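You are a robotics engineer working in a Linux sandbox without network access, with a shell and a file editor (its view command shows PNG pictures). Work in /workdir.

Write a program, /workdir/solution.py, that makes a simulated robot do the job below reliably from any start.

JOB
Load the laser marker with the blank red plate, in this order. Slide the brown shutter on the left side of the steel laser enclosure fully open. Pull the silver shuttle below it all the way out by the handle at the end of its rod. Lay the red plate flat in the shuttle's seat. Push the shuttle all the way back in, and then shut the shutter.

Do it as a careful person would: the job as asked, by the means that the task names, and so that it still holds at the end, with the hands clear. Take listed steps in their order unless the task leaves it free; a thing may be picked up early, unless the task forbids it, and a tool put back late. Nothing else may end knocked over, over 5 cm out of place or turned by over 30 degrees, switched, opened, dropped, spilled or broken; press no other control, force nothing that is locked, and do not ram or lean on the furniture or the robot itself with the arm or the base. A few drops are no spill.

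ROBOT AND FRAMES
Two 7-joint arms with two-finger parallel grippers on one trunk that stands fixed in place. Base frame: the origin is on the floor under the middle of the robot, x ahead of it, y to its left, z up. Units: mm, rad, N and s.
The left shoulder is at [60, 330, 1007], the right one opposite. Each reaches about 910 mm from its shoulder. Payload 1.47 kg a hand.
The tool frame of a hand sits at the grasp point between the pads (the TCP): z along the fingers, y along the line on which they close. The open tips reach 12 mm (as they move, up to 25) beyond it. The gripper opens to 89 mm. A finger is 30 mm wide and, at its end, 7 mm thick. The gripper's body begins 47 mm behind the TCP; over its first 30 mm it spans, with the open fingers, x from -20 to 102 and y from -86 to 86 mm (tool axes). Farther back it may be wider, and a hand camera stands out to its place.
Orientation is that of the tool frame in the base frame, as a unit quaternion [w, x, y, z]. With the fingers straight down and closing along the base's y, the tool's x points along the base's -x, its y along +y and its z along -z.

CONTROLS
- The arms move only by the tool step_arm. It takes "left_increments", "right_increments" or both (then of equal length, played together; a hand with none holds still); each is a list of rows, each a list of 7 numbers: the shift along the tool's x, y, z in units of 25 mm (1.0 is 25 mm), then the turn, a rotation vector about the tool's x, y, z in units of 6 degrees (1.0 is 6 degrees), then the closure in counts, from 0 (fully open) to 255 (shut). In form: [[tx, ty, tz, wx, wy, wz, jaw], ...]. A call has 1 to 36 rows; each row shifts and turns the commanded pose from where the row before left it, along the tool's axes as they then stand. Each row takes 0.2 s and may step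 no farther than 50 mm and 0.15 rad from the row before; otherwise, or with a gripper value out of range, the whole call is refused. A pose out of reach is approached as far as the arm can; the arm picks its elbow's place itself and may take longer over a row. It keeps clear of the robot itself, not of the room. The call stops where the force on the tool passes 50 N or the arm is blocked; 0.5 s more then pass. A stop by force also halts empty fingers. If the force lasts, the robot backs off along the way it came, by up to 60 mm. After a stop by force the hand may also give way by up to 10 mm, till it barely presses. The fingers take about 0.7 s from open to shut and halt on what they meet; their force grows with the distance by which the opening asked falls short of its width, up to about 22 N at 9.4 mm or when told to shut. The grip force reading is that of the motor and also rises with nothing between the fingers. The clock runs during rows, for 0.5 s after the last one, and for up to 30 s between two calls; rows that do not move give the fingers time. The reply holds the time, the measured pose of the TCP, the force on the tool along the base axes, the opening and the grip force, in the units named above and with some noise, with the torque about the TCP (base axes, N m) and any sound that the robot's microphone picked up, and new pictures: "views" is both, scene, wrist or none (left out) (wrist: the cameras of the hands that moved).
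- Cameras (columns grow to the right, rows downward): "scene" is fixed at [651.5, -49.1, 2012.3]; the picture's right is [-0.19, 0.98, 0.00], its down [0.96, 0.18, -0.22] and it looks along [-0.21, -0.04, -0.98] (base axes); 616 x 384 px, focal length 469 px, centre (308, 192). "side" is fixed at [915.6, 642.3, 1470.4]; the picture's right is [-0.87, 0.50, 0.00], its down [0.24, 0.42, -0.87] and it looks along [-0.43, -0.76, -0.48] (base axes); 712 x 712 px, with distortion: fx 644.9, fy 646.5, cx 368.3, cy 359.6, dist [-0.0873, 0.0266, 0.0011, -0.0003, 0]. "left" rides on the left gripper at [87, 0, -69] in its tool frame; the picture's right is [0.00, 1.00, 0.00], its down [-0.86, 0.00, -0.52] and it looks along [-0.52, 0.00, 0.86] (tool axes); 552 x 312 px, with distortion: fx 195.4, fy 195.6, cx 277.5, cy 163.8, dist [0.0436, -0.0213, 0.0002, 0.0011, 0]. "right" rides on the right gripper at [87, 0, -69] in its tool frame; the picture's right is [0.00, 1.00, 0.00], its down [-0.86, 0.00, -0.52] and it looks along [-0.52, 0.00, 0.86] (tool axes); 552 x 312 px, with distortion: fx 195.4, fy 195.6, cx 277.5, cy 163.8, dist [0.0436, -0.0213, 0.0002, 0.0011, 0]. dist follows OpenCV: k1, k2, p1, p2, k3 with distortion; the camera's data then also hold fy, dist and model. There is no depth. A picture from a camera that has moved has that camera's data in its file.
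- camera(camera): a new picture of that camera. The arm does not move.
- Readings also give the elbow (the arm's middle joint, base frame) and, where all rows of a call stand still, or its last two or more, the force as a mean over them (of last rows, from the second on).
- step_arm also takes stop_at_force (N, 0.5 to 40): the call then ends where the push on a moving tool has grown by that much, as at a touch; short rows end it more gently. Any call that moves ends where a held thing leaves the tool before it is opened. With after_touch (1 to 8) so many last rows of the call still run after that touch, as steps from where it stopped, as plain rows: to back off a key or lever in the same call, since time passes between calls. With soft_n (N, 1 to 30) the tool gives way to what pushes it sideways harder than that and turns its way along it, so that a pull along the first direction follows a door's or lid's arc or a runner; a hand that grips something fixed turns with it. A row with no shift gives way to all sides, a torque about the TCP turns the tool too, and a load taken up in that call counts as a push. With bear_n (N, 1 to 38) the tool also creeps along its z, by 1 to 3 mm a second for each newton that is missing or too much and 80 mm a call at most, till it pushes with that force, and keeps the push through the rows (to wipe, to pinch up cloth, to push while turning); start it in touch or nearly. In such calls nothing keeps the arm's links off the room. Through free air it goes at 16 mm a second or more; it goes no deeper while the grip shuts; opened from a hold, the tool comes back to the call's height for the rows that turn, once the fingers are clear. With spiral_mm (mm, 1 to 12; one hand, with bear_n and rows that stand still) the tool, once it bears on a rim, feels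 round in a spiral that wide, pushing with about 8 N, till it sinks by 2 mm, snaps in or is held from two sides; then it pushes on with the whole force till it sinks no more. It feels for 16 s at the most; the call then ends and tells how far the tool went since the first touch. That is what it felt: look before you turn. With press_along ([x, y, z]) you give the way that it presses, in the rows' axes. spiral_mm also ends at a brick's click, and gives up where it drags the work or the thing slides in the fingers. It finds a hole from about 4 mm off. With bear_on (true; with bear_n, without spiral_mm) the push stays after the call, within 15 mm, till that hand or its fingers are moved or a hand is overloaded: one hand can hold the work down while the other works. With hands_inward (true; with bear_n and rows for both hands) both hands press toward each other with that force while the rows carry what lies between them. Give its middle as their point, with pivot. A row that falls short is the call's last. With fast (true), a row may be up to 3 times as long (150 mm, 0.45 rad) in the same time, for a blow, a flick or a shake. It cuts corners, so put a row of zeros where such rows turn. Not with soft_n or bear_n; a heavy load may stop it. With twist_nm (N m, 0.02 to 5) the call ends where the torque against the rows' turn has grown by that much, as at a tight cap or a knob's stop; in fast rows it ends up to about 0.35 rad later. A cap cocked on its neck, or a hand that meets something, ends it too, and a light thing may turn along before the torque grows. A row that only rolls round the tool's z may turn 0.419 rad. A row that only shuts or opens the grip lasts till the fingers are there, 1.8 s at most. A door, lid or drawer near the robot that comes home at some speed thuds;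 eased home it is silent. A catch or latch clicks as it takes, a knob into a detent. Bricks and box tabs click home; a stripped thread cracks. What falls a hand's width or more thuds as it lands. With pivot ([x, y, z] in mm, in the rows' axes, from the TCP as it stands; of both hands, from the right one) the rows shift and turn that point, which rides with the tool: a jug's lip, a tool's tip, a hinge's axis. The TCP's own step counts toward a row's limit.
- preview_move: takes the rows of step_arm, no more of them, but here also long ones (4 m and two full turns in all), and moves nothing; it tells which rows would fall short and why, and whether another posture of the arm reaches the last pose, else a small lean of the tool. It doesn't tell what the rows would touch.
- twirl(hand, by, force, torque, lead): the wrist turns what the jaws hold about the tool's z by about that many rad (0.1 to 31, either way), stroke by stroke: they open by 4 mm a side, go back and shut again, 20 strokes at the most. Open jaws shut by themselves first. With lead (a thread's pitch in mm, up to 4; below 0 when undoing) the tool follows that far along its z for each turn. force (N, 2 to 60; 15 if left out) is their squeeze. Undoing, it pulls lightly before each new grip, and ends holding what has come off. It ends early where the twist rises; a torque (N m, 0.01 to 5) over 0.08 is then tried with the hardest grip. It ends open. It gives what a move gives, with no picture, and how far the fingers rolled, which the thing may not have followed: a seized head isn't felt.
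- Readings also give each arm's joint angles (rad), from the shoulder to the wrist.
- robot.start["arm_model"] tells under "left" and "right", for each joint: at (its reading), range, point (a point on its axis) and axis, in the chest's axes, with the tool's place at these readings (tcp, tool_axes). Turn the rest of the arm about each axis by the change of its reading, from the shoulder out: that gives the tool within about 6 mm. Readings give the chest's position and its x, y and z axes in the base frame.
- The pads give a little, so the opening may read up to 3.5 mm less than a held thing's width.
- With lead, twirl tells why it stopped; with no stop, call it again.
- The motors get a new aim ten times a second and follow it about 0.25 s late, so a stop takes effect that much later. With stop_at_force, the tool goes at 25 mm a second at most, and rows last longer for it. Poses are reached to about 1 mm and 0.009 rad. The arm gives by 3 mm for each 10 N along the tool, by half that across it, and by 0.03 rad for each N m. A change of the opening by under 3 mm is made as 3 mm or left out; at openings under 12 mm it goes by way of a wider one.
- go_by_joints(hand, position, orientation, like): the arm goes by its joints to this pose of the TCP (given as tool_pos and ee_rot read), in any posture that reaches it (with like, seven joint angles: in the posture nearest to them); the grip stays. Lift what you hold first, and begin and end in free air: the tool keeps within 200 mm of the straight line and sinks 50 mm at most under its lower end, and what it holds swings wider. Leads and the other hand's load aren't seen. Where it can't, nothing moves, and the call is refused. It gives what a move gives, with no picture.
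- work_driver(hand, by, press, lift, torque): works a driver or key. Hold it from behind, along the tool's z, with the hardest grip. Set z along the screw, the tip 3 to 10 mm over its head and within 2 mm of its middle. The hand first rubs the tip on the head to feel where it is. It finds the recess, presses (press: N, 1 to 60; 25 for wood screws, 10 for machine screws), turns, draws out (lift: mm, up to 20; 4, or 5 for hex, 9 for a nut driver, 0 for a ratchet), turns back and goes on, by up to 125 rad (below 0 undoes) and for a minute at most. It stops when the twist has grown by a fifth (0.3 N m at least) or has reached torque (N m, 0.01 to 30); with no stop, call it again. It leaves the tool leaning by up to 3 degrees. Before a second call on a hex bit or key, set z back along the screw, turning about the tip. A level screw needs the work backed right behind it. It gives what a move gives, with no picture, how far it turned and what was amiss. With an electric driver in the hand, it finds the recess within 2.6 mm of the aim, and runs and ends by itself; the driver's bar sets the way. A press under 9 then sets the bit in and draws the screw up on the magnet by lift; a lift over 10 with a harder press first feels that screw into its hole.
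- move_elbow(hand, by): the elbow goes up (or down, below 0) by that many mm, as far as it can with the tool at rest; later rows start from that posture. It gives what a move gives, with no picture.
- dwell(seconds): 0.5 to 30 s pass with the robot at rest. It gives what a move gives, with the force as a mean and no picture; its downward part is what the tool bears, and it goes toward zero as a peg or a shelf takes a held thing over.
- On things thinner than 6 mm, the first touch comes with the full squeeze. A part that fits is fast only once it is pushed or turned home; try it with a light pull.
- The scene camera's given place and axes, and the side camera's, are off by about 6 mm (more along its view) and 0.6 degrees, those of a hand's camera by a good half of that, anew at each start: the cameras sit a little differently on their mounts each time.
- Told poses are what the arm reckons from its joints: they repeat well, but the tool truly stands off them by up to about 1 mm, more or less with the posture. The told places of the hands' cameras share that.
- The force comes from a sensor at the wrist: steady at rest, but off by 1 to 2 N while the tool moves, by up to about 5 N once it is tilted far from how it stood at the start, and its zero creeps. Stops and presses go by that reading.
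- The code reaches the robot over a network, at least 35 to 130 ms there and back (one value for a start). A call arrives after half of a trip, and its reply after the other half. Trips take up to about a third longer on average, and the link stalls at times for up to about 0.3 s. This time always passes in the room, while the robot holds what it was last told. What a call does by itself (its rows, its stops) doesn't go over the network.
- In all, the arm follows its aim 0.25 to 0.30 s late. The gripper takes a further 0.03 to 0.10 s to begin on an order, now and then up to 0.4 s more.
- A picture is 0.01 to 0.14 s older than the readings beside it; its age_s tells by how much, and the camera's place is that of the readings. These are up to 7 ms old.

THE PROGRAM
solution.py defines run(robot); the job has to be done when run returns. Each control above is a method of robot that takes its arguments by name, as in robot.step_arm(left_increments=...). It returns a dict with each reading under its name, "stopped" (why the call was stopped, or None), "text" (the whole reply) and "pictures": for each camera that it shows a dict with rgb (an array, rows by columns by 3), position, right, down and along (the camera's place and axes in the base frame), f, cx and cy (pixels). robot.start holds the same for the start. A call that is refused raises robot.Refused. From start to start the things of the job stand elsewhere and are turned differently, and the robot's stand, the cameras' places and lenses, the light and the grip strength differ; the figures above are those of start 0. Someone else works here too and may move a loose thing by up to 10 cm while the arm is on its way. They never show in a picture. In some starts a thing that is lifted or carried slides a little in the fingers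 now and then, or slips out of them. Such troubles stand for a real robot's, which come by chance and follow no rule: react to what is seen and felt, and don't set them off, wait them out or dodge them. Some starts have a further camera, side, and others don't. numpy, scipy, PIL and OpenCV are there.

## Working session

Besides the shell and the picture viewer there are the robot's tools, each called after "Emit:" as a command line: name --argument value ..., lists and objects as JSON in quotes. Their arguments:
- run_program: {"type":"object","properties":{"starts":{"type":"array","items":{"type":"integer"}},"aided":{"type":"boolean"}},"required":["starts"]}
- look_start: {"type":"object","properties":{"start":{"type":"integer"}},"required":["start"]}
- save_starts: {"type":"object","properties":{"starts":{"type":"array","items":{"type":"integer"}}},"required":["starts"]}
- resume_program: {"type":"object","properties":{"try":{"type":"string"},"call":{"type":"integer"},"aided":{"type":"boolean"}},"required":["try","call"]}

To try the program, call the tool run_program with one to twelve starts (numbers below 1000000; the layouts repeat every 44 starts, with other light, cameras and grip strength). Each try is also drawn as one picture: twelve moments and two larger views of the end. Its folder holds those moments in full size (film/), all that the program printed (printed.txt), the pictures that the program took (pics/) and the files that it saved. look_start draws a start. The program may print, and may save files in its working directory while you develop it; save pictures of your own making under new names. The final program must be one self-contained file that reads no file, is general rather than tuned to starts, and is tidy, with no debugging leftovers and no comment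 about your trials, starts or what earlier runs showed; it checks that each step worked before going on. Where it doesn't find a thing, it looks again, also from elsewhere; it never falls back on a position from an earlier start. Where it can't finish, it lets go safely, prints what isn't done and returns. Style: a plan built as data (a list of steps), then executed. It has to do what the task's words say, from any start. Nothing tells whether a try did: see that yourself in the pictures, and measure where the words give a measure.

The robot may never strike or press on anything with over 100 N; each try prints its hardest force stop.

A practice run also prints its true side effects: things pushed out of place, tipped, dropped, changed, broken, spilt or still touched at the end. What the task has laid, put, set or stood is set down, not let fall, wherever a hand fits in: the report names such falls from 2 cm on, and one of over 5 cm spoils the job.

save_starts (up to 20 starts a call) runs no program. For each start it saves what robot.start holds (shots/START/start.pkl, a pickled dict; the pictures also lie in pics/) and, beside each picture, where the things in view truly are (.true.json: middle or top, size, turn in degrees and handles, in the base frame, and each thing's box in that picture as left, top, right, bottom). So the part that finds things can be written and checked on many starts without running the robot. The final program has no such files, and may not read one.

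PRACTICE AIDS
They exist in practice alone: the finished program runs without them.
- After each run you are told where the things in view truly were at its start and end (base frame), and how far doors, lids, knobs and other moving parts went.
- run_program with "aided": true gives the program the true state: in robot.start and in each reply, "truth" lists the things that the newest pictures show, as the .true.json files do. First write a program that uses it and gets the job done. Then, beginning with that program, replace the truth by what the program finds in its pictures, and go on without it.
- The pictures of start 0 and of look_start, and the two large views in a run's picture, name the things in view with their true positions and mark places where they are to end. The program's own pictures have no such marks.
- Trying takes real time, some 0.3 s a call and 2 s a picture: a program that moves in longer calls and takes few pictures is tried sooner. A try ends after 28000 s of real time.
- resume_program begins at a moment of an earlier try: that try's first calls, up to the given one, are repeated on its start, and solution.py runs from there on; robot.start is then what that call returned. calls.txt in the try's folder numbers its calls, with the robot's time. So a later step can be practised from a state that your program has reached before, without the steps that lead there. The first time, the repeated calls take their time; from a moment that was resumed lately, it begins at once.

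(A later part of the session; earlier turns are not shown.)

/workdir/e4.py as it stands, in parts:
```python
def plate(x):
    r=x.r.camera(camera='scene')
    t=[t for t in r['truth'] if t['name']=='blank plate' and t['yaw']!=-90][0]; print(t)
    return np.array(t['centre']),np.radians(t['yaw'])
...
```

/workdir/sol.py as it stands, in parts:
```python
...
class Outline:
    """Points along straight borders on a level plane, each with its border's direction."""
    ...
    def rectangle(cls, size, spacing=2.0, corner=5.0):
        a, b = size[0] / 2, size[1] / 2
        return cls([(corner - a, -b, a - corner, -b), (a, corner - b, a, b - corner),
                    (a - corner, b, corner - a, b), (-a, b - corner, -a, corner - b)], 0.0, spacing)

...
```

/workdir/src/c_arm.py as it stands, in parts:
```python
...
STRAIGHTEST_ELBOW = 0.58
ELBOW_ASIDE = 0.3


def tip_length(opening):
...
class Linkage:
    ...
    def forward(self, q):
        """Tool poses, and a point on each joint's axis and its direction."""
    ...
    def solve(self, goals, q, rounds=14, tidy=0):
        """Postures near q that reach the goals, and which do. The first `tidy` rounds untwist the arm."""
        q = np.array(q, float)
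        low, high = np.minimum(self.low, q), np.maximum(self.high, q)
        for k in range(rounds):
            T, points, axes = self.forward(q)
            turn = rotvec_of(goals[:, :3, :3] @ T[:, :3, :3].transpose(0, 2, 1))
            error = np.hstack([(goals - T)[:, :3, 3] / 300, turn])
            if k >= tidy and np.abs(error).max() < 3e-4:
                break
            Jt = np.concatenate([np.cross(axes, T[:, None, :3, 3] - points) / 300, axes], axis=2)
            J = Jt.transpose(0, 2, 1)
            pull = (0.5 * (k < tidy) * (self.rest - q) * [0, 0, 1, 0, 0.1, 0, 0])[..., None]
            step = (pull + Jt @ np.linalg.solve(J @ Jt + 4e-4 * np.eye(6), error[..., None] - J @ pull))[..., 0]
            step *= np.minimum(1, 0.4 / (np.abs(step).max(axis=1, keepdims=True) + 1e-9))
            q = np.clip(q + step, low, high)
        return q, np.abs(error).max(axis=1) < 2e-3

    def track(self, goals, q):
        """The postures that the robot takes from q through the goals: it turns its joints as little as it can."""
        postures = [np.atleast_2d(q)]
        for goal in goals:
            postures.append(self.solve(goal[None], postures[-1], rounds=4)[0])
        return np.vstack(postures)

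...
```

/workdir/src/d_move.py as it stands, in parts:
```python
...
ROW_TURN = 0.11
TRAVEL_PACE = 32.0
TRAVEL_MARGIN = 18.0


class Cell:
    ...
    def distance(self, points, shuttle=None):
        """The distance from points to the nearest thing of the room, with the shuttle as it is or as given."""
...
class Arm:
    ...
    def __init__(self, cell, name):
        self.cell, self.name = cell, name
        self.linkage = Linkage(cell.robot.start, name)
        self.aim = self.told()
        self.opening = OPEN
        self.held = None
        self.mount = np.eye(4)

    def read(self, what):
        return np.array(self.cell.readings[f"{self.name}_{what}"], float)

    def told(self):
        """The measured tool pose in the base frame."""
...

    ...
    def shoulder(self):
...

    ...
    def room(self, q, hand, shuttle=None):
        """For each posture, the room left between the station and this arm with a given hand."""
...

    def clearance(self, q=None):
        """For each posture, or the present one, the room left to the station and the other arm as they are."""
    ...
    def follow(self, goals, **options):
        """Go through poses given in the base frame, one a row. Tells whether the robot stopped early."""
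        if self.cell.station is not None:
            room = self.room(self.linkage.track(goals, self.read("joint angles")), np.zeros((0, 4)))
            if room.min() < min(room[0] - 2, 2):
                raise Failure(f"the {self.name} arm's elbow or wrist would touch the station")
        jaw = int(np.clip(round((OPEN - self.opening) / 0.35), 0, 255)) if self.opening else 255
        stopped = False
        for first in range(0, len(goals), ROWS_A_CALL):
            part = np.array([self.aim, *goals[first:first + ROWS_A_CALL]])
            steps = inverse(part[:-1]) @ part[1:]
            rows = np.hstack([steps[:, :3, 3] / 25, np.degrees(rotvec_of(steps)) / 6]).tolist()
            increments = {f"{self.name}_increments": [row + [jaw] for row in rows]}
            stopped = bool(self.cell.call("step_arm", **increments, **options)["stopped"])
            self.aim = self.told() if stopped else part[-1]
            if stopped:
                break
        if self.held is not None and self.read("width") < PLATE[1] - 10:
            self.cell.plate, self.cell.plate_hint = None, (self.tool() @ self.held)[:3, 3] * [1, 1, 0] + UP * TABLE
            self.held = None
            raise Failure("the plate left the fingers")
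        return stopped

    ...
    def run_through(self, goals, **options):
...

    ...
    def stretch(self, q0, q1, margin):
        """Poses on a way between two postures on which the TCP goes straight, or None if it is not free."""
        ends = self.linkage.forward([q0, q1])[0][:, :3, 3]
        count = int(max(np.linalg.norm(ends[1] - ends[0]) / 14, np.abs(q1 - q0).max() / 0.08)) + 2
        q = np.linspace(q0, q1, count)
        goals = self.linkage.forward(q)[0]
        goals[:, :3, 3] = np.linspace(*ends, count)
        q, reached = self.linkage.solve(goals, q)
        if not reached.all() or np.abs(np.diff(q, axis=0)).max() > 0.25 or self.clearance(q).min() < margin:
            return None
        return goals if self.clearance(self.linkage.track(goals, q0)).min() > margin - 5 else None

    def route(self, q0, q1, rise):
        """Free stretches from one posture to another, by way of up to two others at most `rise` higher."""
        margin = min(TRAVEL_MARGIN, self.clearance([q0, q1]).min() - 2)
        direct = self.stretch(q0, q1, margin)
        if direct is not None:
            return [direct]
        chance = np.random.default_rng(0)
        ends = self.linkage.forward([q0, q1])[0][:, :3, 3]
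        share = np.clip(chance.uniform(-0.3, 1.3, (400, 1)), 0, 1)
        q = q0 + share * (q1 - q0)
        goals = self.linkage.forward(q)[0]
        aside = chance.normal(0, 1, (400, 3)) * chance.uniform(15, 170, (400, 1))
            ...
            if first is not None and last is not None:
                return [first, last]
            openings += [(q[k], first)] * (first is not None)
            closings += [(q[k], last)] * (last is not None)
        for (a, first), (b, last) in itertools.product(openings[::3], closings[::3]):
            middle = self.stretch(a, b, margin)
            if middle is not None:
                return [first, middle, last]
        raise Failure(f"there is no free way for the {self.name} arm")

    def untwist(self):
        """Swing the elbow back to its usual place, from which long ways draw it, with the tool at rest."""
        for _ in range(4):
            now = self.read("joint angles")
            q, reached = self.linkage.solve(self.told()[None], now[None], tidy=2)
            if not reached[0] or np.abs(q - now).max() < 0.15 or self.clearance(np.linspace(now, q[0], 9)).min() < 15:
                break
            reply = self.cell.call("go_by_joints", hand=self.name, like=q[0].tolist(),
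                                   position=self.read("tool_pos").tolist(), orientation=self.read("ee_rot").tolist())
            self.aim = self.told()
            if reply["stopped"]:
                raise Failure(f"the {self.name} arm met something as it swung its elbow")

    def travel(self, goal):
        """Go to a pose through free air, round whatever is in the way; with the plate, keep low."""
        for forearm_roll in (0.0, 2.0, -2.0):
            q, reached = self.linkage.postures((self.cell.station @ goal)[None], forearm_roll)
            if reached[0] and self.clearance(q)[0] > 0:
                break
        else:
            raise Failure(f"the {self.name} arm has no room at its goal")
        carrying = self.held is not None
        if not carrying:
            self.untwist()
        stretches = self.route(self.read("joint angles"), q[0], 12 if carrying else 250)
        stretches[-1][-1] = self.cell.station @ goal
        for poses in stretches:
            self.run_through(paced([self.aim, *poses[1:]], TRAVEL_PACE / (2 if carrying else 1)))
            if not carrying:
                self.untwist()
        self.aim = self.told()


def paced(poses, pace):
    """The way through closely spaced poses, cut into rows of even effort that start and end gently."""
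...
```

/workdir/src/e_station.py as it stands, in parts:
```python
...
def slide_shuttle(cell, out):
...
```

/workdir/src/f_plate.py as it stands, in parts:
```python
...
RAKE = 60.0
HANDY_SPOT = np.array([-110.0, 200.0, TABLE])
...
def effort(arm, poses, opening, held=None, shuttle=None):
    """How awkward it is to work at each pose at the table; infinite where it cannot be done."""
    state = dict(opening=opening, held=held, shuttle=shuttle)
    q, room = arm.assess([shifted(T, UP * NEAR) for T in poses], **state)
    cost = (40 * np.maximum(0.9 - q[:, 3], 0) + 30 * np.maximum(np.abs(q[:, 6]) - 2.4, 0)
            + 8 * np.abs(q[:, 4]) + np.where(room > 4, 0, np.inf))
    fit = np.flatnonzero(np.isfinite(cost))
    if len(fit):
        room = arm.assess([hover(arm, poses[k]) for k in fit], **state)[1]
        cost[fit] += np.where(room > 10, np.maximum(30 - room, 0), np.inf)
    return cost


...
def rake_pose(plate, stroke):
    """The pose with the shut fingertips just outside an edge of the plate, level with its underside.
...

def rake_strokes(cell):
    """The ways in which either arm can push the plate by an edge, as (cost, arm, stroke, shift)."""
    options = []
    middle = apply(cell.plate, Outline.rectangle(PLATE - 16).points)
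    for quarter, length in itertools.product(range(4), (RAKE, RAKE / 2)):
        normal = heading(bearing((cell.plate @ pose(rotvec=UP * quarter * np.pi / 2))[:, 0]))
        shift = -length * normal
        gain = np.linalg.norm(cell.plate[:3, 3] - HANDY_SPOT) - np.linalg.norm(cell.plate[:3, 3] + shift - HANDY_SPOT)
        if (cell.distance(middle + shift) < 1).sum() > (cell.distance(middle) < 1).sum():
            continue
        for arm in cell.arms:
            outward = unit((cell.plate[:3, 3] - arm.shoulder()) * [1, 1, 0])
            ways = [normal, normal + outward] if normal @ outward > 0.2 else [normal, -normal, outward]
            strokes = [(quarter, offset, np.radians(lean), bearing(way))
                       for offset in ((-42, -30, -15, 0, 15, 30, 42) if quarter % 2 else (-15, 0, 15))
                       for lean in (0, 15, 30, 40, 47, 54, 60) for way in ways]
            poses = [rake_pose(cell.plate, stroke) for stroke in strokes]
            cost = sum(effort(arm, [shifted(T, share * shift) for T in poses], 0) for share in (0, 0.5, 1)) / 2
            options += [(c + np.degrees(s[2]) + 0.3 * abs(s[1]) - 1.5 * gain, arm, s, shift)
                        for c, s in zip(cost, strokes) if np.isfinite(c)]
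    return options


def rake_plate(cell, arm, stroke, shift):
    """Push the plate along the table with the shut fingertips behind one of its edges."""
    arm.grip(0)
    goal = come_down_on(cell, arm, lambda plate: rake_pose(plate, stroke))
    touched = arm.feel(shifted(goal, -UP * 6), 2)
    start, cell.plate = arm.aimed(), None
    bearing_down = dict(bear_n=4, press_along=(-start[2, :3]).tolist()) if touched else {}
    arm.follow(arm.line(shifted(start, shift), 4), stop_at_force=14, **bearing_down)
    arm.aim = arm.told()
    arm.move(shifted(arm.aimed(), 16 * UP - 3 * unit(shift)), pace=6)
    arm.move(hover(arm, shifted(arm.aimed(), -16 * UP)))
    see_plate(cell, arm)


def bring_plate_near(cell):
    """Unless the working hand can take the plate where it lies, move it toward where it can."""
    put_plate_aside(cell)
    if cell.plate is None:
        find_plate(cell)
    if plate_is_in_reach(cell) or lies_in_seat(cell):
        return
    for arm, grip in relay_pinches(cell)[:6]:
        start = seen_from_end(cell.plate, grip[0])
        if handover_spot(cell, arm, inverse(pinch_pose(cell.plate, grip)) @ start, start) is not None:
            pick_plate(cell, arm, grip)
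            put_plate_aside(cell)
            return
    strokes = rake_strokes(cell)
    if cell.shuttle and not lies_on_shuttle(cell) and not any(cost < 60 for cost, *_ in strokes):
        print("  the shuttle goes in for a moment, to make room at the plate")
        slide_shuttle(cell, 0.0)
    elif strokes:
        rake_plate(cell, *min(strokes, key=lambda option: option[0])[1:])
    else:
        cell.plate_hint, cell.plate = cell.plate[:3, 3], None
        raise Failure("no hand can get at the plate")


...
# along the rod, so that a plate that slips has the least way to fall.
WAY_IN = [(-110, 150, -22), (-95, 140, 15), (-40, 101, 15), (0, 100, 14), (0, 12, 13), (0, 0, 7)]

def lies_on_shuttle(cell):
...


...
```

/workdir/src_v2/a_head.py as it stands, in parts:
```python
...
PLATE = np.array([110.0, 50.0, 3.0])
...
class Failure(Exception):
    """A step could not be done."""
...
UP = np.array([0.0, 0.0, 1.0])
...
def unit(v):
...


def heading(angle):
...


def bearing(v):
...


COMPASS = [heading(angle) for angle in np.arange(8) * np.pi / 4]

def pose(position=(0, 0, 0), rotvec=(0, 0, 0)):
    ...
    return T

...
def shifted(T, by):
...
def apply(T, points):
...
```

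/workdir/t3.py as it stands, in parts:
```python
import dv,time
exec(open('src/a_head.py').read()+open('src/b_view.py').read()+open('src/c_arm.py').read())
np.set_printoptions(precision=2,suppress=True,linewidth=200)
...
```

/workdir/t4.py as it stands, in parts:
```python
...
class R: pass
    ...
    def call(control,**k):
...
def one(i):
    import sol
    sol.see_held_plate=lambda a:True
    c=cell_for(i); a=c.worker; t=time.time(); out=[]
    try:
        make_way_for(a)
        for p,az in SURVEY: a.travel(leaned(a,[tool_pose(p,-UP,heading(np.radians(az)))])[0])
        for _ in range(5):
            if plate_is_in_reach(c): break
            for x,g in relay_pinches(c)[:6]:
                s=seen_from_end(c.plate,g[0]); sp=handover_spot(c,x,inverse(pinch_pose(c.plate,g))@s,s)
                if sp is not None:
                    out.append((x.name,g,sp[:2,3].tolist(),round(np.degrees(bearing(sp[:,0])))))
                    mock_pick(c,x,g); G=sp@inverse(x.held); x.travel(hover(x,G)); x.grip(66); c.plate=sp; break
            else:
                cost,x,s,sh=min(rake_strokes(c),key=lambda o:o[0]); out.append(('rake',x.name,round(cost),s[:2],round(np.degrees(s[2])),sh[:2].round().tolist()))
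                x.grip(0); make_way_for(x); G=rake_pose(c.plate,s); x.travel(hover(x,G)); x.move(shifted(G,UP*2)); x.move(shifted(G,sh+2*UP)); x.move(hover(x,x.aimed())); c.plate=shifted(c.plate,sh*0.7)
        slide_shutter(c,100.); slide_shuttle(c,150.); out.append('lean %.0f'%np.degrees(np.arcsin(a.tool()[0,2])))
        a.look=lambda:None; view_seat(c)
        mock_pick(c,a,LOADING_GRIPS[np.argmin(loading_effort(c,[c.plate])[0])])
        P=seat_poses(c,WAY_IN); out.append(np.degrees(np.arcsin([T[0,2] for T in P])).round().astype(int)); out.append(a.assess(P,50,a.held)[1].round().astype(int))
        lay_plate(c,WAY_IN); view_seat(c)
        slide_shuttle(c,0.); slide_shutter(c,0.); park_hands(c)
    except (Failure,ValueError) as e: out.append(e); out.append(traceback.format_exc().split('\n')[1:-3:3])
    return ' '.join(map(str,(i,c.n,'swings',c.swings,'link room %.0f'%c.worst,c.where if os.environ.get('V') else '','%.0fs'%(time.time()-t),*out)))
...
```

```bash
cd /workdir && V=1 python3 t4.py 16 | cut -c1-200 | head -62 | tail -50;  V=1 python3 t4.py 39 | cut -c1-200 | tail -6
```

```text
r [-305.  -78. 1188.] [ 0.44 -0.5  -0.15  1.86 -0.08  1.78 -1.07] 11
r [-427. -346. 1297.] [ 0.21 -0.51 -0.54  1.37 -0.31  2.19 -1.16] 11
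l [204. 228. 965.] [-0.06  1.15  0.87  0.94 -1.46  0.53  0.83] 29
l [219. 222. 929.] [ 0.02  1.28  0.86  0.78 -1.46  0.51  0.78] 4
l [159. 230. 929.] [-0.13  1.01  0.77  1.24 -1.64  0.43  1.16] 6
l [144. 235. 967.] [-0.19  0.9   0.82  1.34 -1.58  0.45  1.14] 4
r [-427. -346. 1297.] [ 0.21 -0.51 -0.54  1.37 -0.31  2.19 -1.16] 2
  swing [-0.06  0.82  0.56  1.34 -1.4   0.32  1.12]
l [-427.  728. 1297.] [-0.43 -0.39 -0.25  1.39 -0.11  2.13  1.72] 30
  swing [-0.62 -0.38 -0.15  1.39 -0.06  2.12  1.65]
  swing [-0.78 -0.37 -0.05  1.39 -0.02  2.12  1.6 ]
r [-146.   11. 1178.] [ 0.2  -0.22  0.28  1.81 -0.41  1.28  0.16] 16
  swing [ 0.44 -0.21  0.08  1.8  -0.46  1.3   0.2 ]
  swing [ 0.6  -0.21 -0.06  1.8  -0.49  1.31  0.22]
r [166. 217. 966.] [ 0.51  0.96 -0.1   0.96 -0.35  0.46  0.58] 15
r [180. 224. 930.] [ 0.5   1.11 -0.1   0.8  -0.34  0.47  0.57] 4
r [121. 231. 930.] [ 0.63  0.85 -0.21  1.27 -0.43  0.29  0.75] 5
r [106. 224. 968.] [ 0.64  0.73 -0.21  1.35 -0.44  0.32  0.73] 4
l [-427.  728. 1297.] [-0.78 -0.37 -0.05  1.39 -0.02  2.12  1.6 ] 2
r [-189.    1. 1187.] [ 0.75 -0.22 -0.14  1.74 -0.5   1.55  0.33] 15
r [-427. -346. 1297.] [ 0.74 -0.7  -0.61  1.33 -0.54  2.34 -0.84] 15
l [132. 236. 967.] [ 0.03  0.91  0.67  1.03 -0.75  0.87  0.46] 27
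  swing [ 0.11  0.87  0.51  1.04 -0.6   0.83  0.4 ]
l [147. 230. 931.] [ 0.14  0.97  0.48  0.95 -0.61  0.8   0.4 ] 4
l [ 87. 237. 931.] [ 0.04  0.72  0.5   1.4  -0.64  0.64  0.53] 5
l [ 73. 243. 969.] [ 0.    0.62  0.54  1.45 -0.6   0.68  0.5 ] 4
r [-427. -346. 1297.] [ 0.74 -0.7  -0.61  1.33 -0.54  2.34 -0.84] 2
l [-427.  728. 1297.] [-0.56 -0.38 -0.18  1.39 -0.08  2.12  1.67] 27
  swing [-0.74 -0.37 -0.08  1.39 -0.03  2.12  1.62]
r [-203.   11. 1177.] [ 1.1  -0.35 -0.58  1.77 -0.2   1.49 -0.76] 15
r [ 54. 215. 965.] [ 0.61  0.92 -0.54  0.88  0.94  1.29 -1.36] 14
r [ 68. 223. 935.] [ 0.57  1.03 -0.52  0.77  0.96  1.28 -1.35] 3
r [ 68. 223. 935.] [ 0.57  1.03 -0.52  0.77  0.96  1.28 -1.35] 2
r [ 54. 215. 965.] [ 0.61  0.92 -0.54  0.88  0.94  1.29 -1.36] 5
r [-113.  185.  965.] [ 1.    0.29 -0.63  1.84  0.8   1.   -1.59] 12
r [-113.  185.  965.] [ 1.    0.29 -0.63  1.84  0.8   1.   -1.59] 2
r [-113.  185.  965.] [ 1.    0.29 -0.63  1.84  0.8   1.   -1.59] 2
  swing [ 0.86  0.27 -0.47  1.84  0.74  0.97 -1.56]
r [ -52.  -29. 1036.] [ 1.81  0.68 -1.41  2.19 -1.39  0.81  0.83] 25
r [ -14.  -61. 1026.] [ 1.62  0.74 -1.36  2.12 -1.46  0.71  0.89] 5
r [ -14.  -61. 1026.] [ 1.62  0.74 -1.36  2.12 -1.46  0.71  0.89] 2
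r [ -14.  -61. 1134.] [ 1.8   0.56 -1.58  2.06 -1.44  0.75  0.62] 24
r [ -14.  -61. 1134.] [ 1.8   0.56 -1.58  2.06 -1.44  0.75  0.62] 2
r [ -52.  -29. 1144.] [ 2.03  0.55 -1.69  2.12 -1.37  0.84  0.56] 5
r [ -52.  -29. 1144.] [ 2.03  0.55 -1.69  2.12 -1.37  0.84  0.56] 2
r [   0.   47. 1011.] [ 0.68  0.64 -0.56  1.11  0.2   1.46 -1.37] 19
r [ -0.   2. 985.] [ 0.67  0.57 -0.58  1.3   0.18  1.34 -1.43] 5
r [ -0.   2. 985.] [ 0.67  0.57 -0.58  1.3   0.18  1.34 -1.43] 2
r [ -0. 160. 985.] [ 0.69  0.91 -0.48  0.69  0.25  1.61 -1.19] 30
r [ -0. 160. 985.] [ 0.69  0.91 -0.48  0.69  0.25  1.61 -1.19] 2
r [   0.   12. 1000.] [ 0.58  0.11 -0.5   1.83  0.05  1.22 -1.51] 2
r [  -8.  187. 1038.] [ 0.73  0.23 -0.34  1.57  0.07  1.36 -1.51] 7
r [ 17. 211. 961.] [ 0.72  0.38 -0.32  1.59  0.13  1.2  -1.55] 4
r [ 31. 218. 931.] [ 0.7   0.45 -0.31  1.56  0.15  1.15 -1.56] 3
r [ 31. 218. 931.] [ 0.7   0.45 -0.31  1.56  0.15  1.15 -1.56] 2
r [111. 218. 945.] [ 0.56  0.76 -0.3   1.03  0.21  1.37 -1.62] 11
```

```bash
cd /workdir && cat > ed.py <<'EOF'
def sub(p, pairs):
    s=open('/workdir/src/'+p).read()
    for a,b in pairs:
        if isinstance(a,tuple):
            i=s.index(a[0]); j=s.index(a[1],i) if a[1] else len(s); s=s[:i]+b+s[j:]; continue
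        assert s.count(a)==1, (p, a, s.count(a))
        s=s.replace(a,b)
    open('/workdir/src/'+p,'w').write(s)
EOF
python3 - <<'EOF'
from ed import sub
sub('d_move.py', [
("min(room[0] - 2, 2)", "min(room[0] - 2, 0)"),
("TRAVEL_MARGIN = 18.0\n", "TRAVEL_MARGIN = 18.0\nCARRY_MARGIN = 12.0\n"),
(('''            now = self.read("joint angles")
            q, reached''', '''            reply = self.cell.call("go_by'''), '''            now, here = self.read("joint angles")[None], self.told()[None]
            swing = self.linkage.solve(here, now, rounds=20, tidy=14)[0] - now
            if np.abs(swing).max() < 0.25:
                break
            q, reached = self.linkage.solve(here, now + swing * min(1, 0.6 / np.abs(swing).max()))
            if not reached[0] or self.clearance(np.linspace(now[0], q[0], 9)).min() < 8:
                break
'''),
('''    def route(self, q0, q1, rise):
        """Free stretches from one posture to another, by way of up to two others at most `rise` higher."""
        margin = min(TRAVEL_MARGIN, self.clearance([q0, q1]).min() - 2)
''', '''    def route(self, q0, q1, margin, rise):
        """Free stretches from one posture to another, by way of up to two others at most `rise` higher; or None."""
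        margin = min(margin, self.clearance([q0, q1]).min() - 2)
'''),
('''        raise Failure(f"there is no free way for the {self.name} arm")
''', '''        return None
'''),
('''        stretches = self.route(self.read("joint angles"), q[0], 12 if carrying else 250)
''', '''        ways = [(CARRY_MARGIN, 10), (CARRY_MARGIN, 80)] if carrying else [(TRAVEL_MARGIN, 250), (CARRY_MARGIN, 150)]
        stretches = next(filter(None, (self.route(self.read("joint angles"), q[0], *way) for way in ways)), None)
        if stretches is None:
            raise Failure(f"there is no free way for the {self.name} arm")
'''),
])
sub('a_head.py', [("COMPASS = [heading(angle) for angle in np.arange(8) * np.pi / 4]", "COMPASS = [heading(angle) for angle in np.arange(2, 10) * np.pi / 4]")])
sub('f_plate.py', [
("(-110, 150, -22)", "(-110, 165, -22)"),
(('def rake_strokes(', 'def rake_plate('), '''def best_rake(cell, least_gain):
    """The arm, stroke and shift of the push that brings the plate nearest to the handy spot; or None."""
    middle = apply(cell.plate, Outline.rectangle(PLATE - 16).points)
    to_go = HANDY_SPOT - cell.plate[:3, 3]
    pushes = []
    for quarter, length in itertools.product(range(4), (RAKE, RAKE / 2)):
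        shift = -length * heading(bearing((cell.plate @ pose(rotvec=UP * quarter * np.pi / 2))[:, 0]))
        gain = np.linalg.norm(to_go) - np.linalg.norm(to_go - shift)
        if gain > least_gain and (cell.distance(middle + shift) < 1).sum() <= (cell.distance(middle) < 1).sum():
            pushes.append((gain, quarter, shift))
    for _, quarter, shift in sorted(pushes, key=lambda push: -push[0]):
        normal, options = -unit(shift), []
        for arm in cell.arms:
            outward = unit((cell.plate[:3, 3] - arm.shoulder()) * [1, 1, 0])
            ways = [normal, normal + outward] if normal @ outward > 0.2 else [normal, -normal, outward]
            strokes = [(quarter, offset, np.radians(lean), bearing(way))
                       for offset in ((-42, -30, -15, 0, 15, 30, 42) if quarter % 2 else (-15, 0, 15))
                       for lean in (0, 15, 30, 40, 47, 54, 60) for way in ways]
            poses = [rake_pose(cell.plate, stroke) for stroke in strokes]
            cost = sum(effort(arm, [shifted(T, share * shift) for T in poses], 0) for share in (0, 0.5, 1)) / 2
            options += [(c + np.degrees(s[2]) + 0.5 * abs(s[1]) + 10 * (arm is cell.worker), arm, s)
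                        for c, s in zip(cost, strokes) if np.isfinite(c)]
        if options:
            return (*min(options, key=lambda option: option[0])[1:], shift)
    return None


'''),
(('    strokes = rake_strokes(cell)', '    else:\n        cell.plate_hint, cell.plate'), '''    shuttle_hinders = cell.shuttle > 0 and not lies_on_shuttle(cell)
    rake = best_rake(cell, 5 if shuttle_hinders else -RAKE)
    if rake is not None:
        rake_plate(cell, *rake)
    elif shuttle_hinders:
        slide_shuttle(cell, 0.0)
'''),
])
s=open('t4.py').read()
s=s.replace("cost,x,s,sh=min(rake_strokes(c),key=lambda o:o[0]); out.append(('rake',x.name,round(cost),","x,s,sh=best_rake(c,-60); out.append(('rake',x.name,")
open('t4.py','w').write(s)
EOF
grep -n "COMPASS" src/*.py | cut -c1-170; ./build.sh;  OMP_NUM_THREADS=1 python3 t4.py | sed 's/\[0 0 0 0 0 0\] \[.*\]$//' | cut -c1-250
```

```text
src/a_head.py:89:COMPASS = [heading(angle) for angle in np.arange(2, 10) * np.pi / 4]
src/b_view.py:216:    found = np.array([confirmed[0, outline.along @ way > 0.9].sum() >= 6 for way in COMPASS[::2]])
src/e_station.py:34:            arm.withdraw([40 * back] + [30 * back + 30 * way for way in COMPASS])
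src/f_plate.py:69:                 for lean in (0, 0.35, 0.8) for distance in (120, 200) for side in COMPASS]
src/f_plate.py:236:    arm.withdraw([(hover(arm, goal) - arm.aimed())[:3, 3]] + [14 * UP + 80 * way for way in COMPASS])
0 66 swings 7 link room 6  3s ('left', (-1, 0, 0), [-100.0, 210.0], -120) lean 2 
1 53 swings 1 link room 16  1s lean 0 
2 53 swings 2 link room 8  1s lean 0 
3 64 swings 8 link room 10  2s ('left', (1, 0, 0), [-100.0, 210.0], -60) lean 8 
4 64 swings 8 link room 12  2s ('left', (1, 30, -32), [-100.0, 210.0], -60) lean 0 
5 60 swings 6 link room 10  2s ('right', (-1, 20, -18), [-100.0, 210.0], 30) lean 8 [0 0 0 2 0 0] [31 12  7 10  9  3]
6 10 swings 7 link room 56  1s ('rake', 'left', (1, 30), 54, [-60.0, 2.0]) the left arm's elbow or wrist would touch the station ['  File "/workdir/t4.py", line 48, in one', '  File "/workdir/sol.py", line 628, in move', '  File "/workdir/sol.py", li
7 55 swings 2 link room 16  1s lean 0 
8 64 swings 9 link room 10  2s ('left', (-1, 0, 0), [-100.0, 210.0], -60) lean 0 
9 13 swings 7 link room 20  2s ('left', (-1, -20, 18), [-100.0, 210.0], 90) there is no free way for the left arm ['  File "/workdir/t4.py", line 45, in one', '  File "/workdir/sol.py", line 727, in travel']
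10 54 swings 4 link room 12  1s lean 0 
11 65 swings 11 link room 10  2s ('left', (1, 50, 0), [-100.0, 210.0], -90) lean 0 
12 53 swings 5 link room 20  1s lean 0 
13 53 swings 4 link room 11  1s lean 0 
14 62 swings 5 link room 21  2s ('right', (-1, 10, -18), [-100.0, 210.0], 60) lean 0 
15 53 swings 9 link room 22  1s lean 0 
16 24 swings 8 link room 0  4s ('rake', 'left', (1, 0), 54, [-60.0, 7.0]) ('rake', 'left', (1, 0), 40, [-60.0, 7.0]) ('rake', 'left', (1, 0), 30, [-60.0, 7.0]) the left arm's elbow or wrist would touch the station ['  File "/workdir/t4.py", line 48, 
17 64 swings 11 link room 10  2s ('left', (1, 0, 0), [-100.0, 210.0], 60) lean 0 
18 61 swings 10 link room 17  2s ('right', (1, 50, -32), [-100.0, 170.0], -90) lean 0 
19 53 swings 5 link room 13  1s lean 0 
20 53 swings 6 link room 13  1s lean 0 
21 53 swings 5 link room 13  1s lean 4 
22 66 swings 11 link room 10  3s ('left', (1, 0, 0), [-100.0, 210.0], -90) lean 0 
23 64 swings 9 link room 10  2s ('left', (1, -10, 18), [-100.0, 210.0], 90) lean 8 
24 54 swings 4 link room 11  2s lean 0 
25 61 swings 4 link room 18  2s ('right', (1, 0, 0), [-100.0, 210.0], 90) lean 0 
26 64 swings 8 link room 12  2s ('left', (1, 0, 0), [-100.0, 210.0], -60) lean 0 
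27 53 swings 5 link room 29  2s lean -0 
28 61 swings 9 link room 10  2s ('right', (-1, 40, -18), [-100.0, 210.0], -60) lean 14 [0 0 0 8 6 6] [31 12  7  8  7  1]
29 53 swings 1 link room 13  1s lean 0 
30 64 swings 12 link room 13  2s ('left', (1, 40, 0), [-100.0, 210.0], -30) lean 8 [0 0 0 2 0 0] [31 12  7 10  9  3]
31 54 swings 7 link room 11  1s lean 0 
32 64 swings 9 link room 6  3s ('left', (-1, 30, -18), [-100.0, 210.0], 60) lean 2 
33 64 swings 8 link room 12  2s ('left', (-1, 20, -18), [-100.0, 210.0], -60) lean 0 
34 55 swings 8 link room 6  2s lean 8 [0 0 0 2 0 0] [31 12  7 10  9  3]
35 53 swings 4 link room 10  2s lean 0 
36 61 swings 6 link room 13  2s ('right', (1, 0, 0), [-100.0, 210.0], 60) lean 0 
37 61 swings 7 link room 11  2s ('right', (1, 0, -32), [-100.0, 210.0], -60) lean 0 
38 64 swings 10 link room 11  2s ('left', (-1, 0, -18), [-100.0, 210.0], -60) lean 0 
39 54 swings 5 link room 17  2s lean 0 
40 60 swings 4 link room 11  2s ('right', (-1, -20, 0), [-100.0, 210.0], -90) lean 0 
41 55 swings 7 link room 21  2s lean 0 
42 63 swings 5 link room 7  2s ('right', (-1, 0, 0), [-100.0, 210.0], 60) lean 2 
43 55 swings 7 link room 16  2s lean 0 
   IKFAIL 16 [[-1.29 -1.26  1.46  2.42  2.93  1.09 -1.41]] [ -48.35  298.72 1058.98]
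```

```bash
cd /workdir && for i in 6 9 16; do V=1 python3 t4.py $i > v/o$i.txt; tail -n +12 v/o$i.txt | cut -c1-260; done
```

```text
r [-317.  -66. 1188.] [ 0.51 -0.42 -0.31  1.78 -0.12  1.76 -1.16] 11
r [-478. -296. 1297.] [ 0.25 -0.52 -0.55  1.37 -0.33  2.2  -1.13] 11
  swing [-0.1  -0.44 -0.42  1.39 -0.21  2.15 -1.3 ]
l [190. 349. 965.] [-2.76 -1.06  2.92  0.91  0.12  0.25  0.1 ] 28
  swing [-2.58 -1.15  2.53  0.85  0.77  0.34 -0.23]
  swing [-2.45 -1.32  2.    0.8   1.39  0.54 -0.37]
  swing [-2.41 -1.56  1.42  0.81  1.94  0.78 -0.35]
r [-294.  -66. 1210.] [ 0.47 -0.49 -0.34  1.75 -0.17  1.85 -1.46] 11
r [-428. -246. 1297.] [ 0.17 -0.5  -0.53  1.38 -0.3   2.19 -1.17] 9
  swing [-0.16 -0.43 -0.39  1.39 -0.19  2.15 -1.32]
l [ 48. 285. 965.] [-2.3  -0.96  2.21  0.96  1.03  1.33  2.04] 26
  swing [-2.2  -1.23  1.6   0.94  1.6   1.61  1.99]
  swing [-2.27 -1.51  1.04  0.96  2.19  1.89  2.06]
  swing [-2.42 -1.69  0.64  1.    2.65  2.04  2.2 ]
l [ 62. 278. 935.] [-2.44 -1.7   0.65  0.91  2.67  1.96  2.22] 3
l [ 62. 278. 935.] [-2.44 -1.7   0.65  0.91  2.67  1.96  2.22] 2
l [ 48. 285. 965.] [-2.42 -1.69  0.64  1.    2.65  2.04  2.2 ] 5
l [-427.  728. 1297.] [-1.26 -0.39  0.22  1.39  0.1   2.13  1.44] 2
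r [-305.  -78. 1188.] [ 0.52 -0.51 -0.2   1.86 -0.1   1.78 -1.05] 11
r [-427. -346. 1297.] [ 0.28 -0.53 -0.56  1.37 -0.34  2.2  -1.12] 11
  swing [-0.08 -0.44 -0.43  1.39 -0.21  2.15 -1.29]
l [204. 228. 965.] [-2.65 -0.98  2.91  1.06  0.08  0.18  0.15] 29
  swing [-2.46 -1.06  2.57  1.01  0.73  0.26 -0.23]
l [219. 222. 929.] [-2.51 -1.2   2.57  0.85  0.72  0.27 -0.18] 4
l [159. 230. 929.] [-2.4  -0.92  2.69  1.32  0.8   0.05 -0.39] 6
l [144. 235. 967.] [-2.34 -0.82  2.64  1.42  0.79  0.08 -0.38] 4
l [144. 235. 967.] [-2.34 -0.82  2.64  1.42  0.79  0.08 -0.38] 2
  swing [-2.06 -1.05  2.11  1.34  1.47  0.37 -0.68]
  swing [-1.94 -1.5   1.51  1.37  1.98  0.8  -0.59]
l [ -80.  129. 1147.] [-1.3  -1.38  1.13  1.76  1.52  1.04 -0.28] 11
   IKFAIL 16 [[-1.29 -1.26  1.46  2.42  2.93  1.09 -1.41]] [ -48.35  298.72 1058.98]
l [ -30.  398. 1008.] [-1.45 -1.11  1.41  2.37  2.38  1.02 -1.13] 14
  swing [-1.49 -1.36  1.38  2.4   2.45  1.18 -0.96]
l [169. 232. 967.] [-2.23 -1.54  1.27  0.98  1.92  1.17 -0.31] 12
l [184. 226. 931.] [-2.3  -1.58  1.29  0.86  1.94  1.1  -0.27] 4
l [124. 233. 931.] [-2.   -1.62  1.32  1.32  1.96  1.16 -0.43] 5
l [109. 239. 969.] [-1.96 -1.57  1.28  1.38  1.92  1.22 -0.45] 4
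l [109. 239. 969.] [-1.96 -1.57  1.28  1.38  1.92  1.22 -0.45] 2
l [ -42.  302. 1132.] [-1.42 -1.47  1.12  2.24  2.27  1.2  -0.93] 11
  swing [-1.64 -1.86  0.97  2.29  2.48  1.5  -0.67]
```

```bash
cd /workdir && python3 - <<'EOF'
from ed import sub
sub('d_move.py', [
('''        """Poses on a way between two postures on which the TCP goes straight, or None if it is not free."""''',
 '''        """Postures on a way between two on which the TCP goes straight, or None if it is not free."""'''),
('''        return goals if self.clearance(self.linkage.track(goals, q0)).min() > margin - 5 else None
''', '''        return q
'''),
(('    def untwist(self):', '    def travel(self, goal):'), '''    def swing_elbow(self, q):
        """Take another posture with the tool where it is, if there is room for that."""
        if self.clearance(np.linspace(self.read("joint angles"), q, 9)).min() > 8:
            reply = self.cell.call("go_by_joints", hand=self.name, like=q.tolist(),
                                   position=self.read("tool_pos").tolist(), orientation=self.read("ee_rot").tolist())
            self.aim = self.told()
            if reply["stopped"]:
                raise Failure(f"the {self.name} arm met something as it swung its elbow")

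    def traverse(self, postures):
        """Go along a stretch. The elbow strays from the planned postures, so an empty hand stops to bring it back."""
        while len(postures) > 1:
            poses = self.linkage.forward(postures)[0]
            foreseen = self.linkage.track(poses[1:], self.read("joint angles"))
            stray = (foreseen - postures)[:, 2]
            amiss = (np.abs(stray - stray[0]) > 0.4) | (self.room(foreseen, NO_HAND) < 10)
            last = max(np.argmax(amiss), 1) if amiss.any() and self.held is None else len(postures) - 1
            self.run_through(paced([self.aim, *poses[1:last + 1]], TRAVEL_PACE if self.held is None else CARRY_PACE))
            if self.held is None and abs(stray[last]) > 0.2:
                self.swing_elbow(postures[last])
            postures = postures[last:]

'''),
('''        carrying = self.held is not None
        if not carrying:
            self.untwist()
        ways = [(CARRY_MARGIN, 10), (CARRY_MARGIN, 80)] if carrying else [(TRAVEL_MARGIN, 250), (CARRY_MARGIN, 150)]
''', '''        low, high = [(TIGHT_MARGIN, 10), (TIGHT_MARGIN, 80)], [(TRAVEL_MARGIN, 250), (TIGHT_MARGIN, 150)]
        ways = high if self.held is None else low
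'''),
(("        stretches[-1][-1] = self.cell", "        self.aim = self.told()\n\n\ndef paced"), '''        for postures in stretches:
            self.traverse(postures)
'''),
("CARRY_MARGIN = 12.0\n", "TIGHT_MARGIN = 12.0\n"),
("TRAVEL_PACE = 32.0\n", "TRAVEL_PACE = 32.0\nCARRY_PACE = 16.0\n"),
("np.zeros((0, 4)))\n            if room", "NO_HAND)\n            if room"),
])
sub('c_arm.py', [("ELBOW_ASIDE = 0.3\n", "ELBOW_ASIDE = 0.3\nNO_HAND = np.zeros((0, 4))\n")])
sub('f_plate.py', [
('''    if len(fit):
''', '''    if len(fit):
        cost[fit] += np.maximum(40 - arm.room(q[fit], NO_HAND, shuttle), 0)
'''),
])
EOF
./build.sh;  OMP_NUM_THREADS=1 python3 t4.py | sed 's/\[0 0 0 0 0 0\] \[.*\]$//' | cut -c1-250
```

```text
0 68 swings 10 link room 7  2s ('left', (-1, 0, 0), [-100.0, 210.0], -120) lean 2 
1 53 swings 2 link room 16  1s lean 0 
2 55 swings 5 link room 10  1s lean 0 
3 69 swings 13 link room 11  2s ('left', (1, 0, 0), [-100.0, 210.0], -60) lean 8 
4 65 swings 5 link room 11  2s ('left', (1, 30, -32), [-100.0, 210.0], -60) lean 0 
5 63 swings 7 link room 10  2s ('right', (-1, 20, -18), [-100.0, 210.0], 30) lean 8 [0 0 0 2 0 0] [31 12  7 10  9  3]
6 87 swings 13 link room 11  3s ('rake', 'left', (1, 30), 54, [-60.0, 2.0]) ('rake', 'left', (1, 0), 47, [-60.0, 2.0]) ('rake', 'left', (1, 0), 30, [-60.0, 2.0]) ('left', (1, 50, 0), [-100.0, 210.0], -90) lean 8 [0 0 0 2 0 0] [31 12  7 10  9  3]
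7 56 swings 3 link room 17  1s lean 0 
8 67 swings 12 link room 10  2s ('left', (-1, 0, 0), [-100.0, 210.0], -60) lean 0 
9 69 swings 11 link room 13  2s ('left', (-1, -20, 18), [-100.0, 210.0], 90) lean 0 
10 55 swings 5 link room 11  1s lean 0 
11 68 swings 10 link room 10  2s ('left', (1, 50, 0), [-100.0, 210.0], -90) lean 0 
12 54 swings 6 link room 20  1s lean 0 
13 53 swings 7 link room 11  1s lean 0 
14 62 swings 7 link room 22  2s ('right', (-1, 10, -18), [-100.0, 210.0], 60) lean 0 
15 55 swings 8 link room 22  1s lean 0 
16 88 swings 13 link room 7  3s ('rake', 'left', (1, 0), 54, [-60.0, 7.0]) ('rake', 'left', (1, 0), 40, [-60.0, 7.0]) ('rake', 'left', (1, 0), 30, [-60.0, 7.0]) ('left', (1, 30, 0), [-100.0, 210.0], -90) lean 2 
17 68 swings 12 link room 10  2s ('left', (1, 0, 0), [-100.0, 210.0], 60) lean 0 
18 63 swings 7 link room 17  1s ('right', (1, 50, -32), [-100.0, 170.0], -90) lean 0 
19 56 swings 8 link room 16  1s lean 0 
20 54 swings 3 link room 11  1s lean 0 
21 55 swings 7 link room 13  1s lean 4 
22 69 swings 11 link room 10  2s ('left', (1, 0, 0), [-100.0, 210.0], -90) lean 0 
23 69 swings 12 link room 11  2s ('left', (1, -10, 18), [-100.0, 210.0], 90) lean 8 
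24 55 swings 4 link room 11  1s lean 0 
25 62 swings 6 link room 19  2s ('right', (1, 0, 0), [-100.0, 210.0], 90) lean 0 
26 65 swings 6 link room 11  2s ('left', (1, 0, 0), [-100.0, 210.0], -60) lean 0 
27 54 swings 5 link room 29  1s lean -0 
28 64 swings 9 link room 10  2s ('right', (-1, 40, -18), [-100.0, 210.0], -60) lean 14 [0 0 0 8 6 6] [31 12  7  8  7  1]
29 54 swings 3 link room 13  1s lean 0 
30 69 swings 15 link room 13  2s ('left', (1, 40, 0), [-100.0, 210.0], -30) lean 8 [0 0 0 2 0 0] [31 12  7 10  9  3]
31 55 swings 3 link room 11  1s lean 0 
32 68 swings 13 link room 7  2s ('left', (-1, 30, -18), [-100.0, 210.0], 60) lean 2 
33 65 swings 7 link room 11  2s ('left', (-1, 20, -18), [-100.0, 210.0], -60) lean 0 
34 56 swings 8 link room 7  1s lean 8 [0 0 0 2 0 0] [31 12  7 10  9  3]
35 53 swings 4 link room 13  1s lean 0 
36 63 swings 6 link room 13  2s ('right', (1, 0, 0), [-100.0, 210.0], 60) lean 0 
37 62 swings 3 link room 11  2s ('right', (1, 0, -32), [-100.0, 210.0], -60) lean 0 
38 67 swings 11 link room 11  2s ('left', (-1, 0, -18), [-100.0, 210.0], -60) lean 0 
39 55 swings 6 link room 17  1s lean 0 
40 61 swings 3 link room 11  2s ('right', (-1, -20, 0), [-100.0, 210.0], -90) lean 0 
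41 56 swings 6 link room 23  1s lean 0 
42 66 swings 5 link room 8  2s ('right', (-1, 0, 0), [-100.0, 210.0], 60) lean 2 
43 58 swings 7 link room 16  1s lean 0 
```

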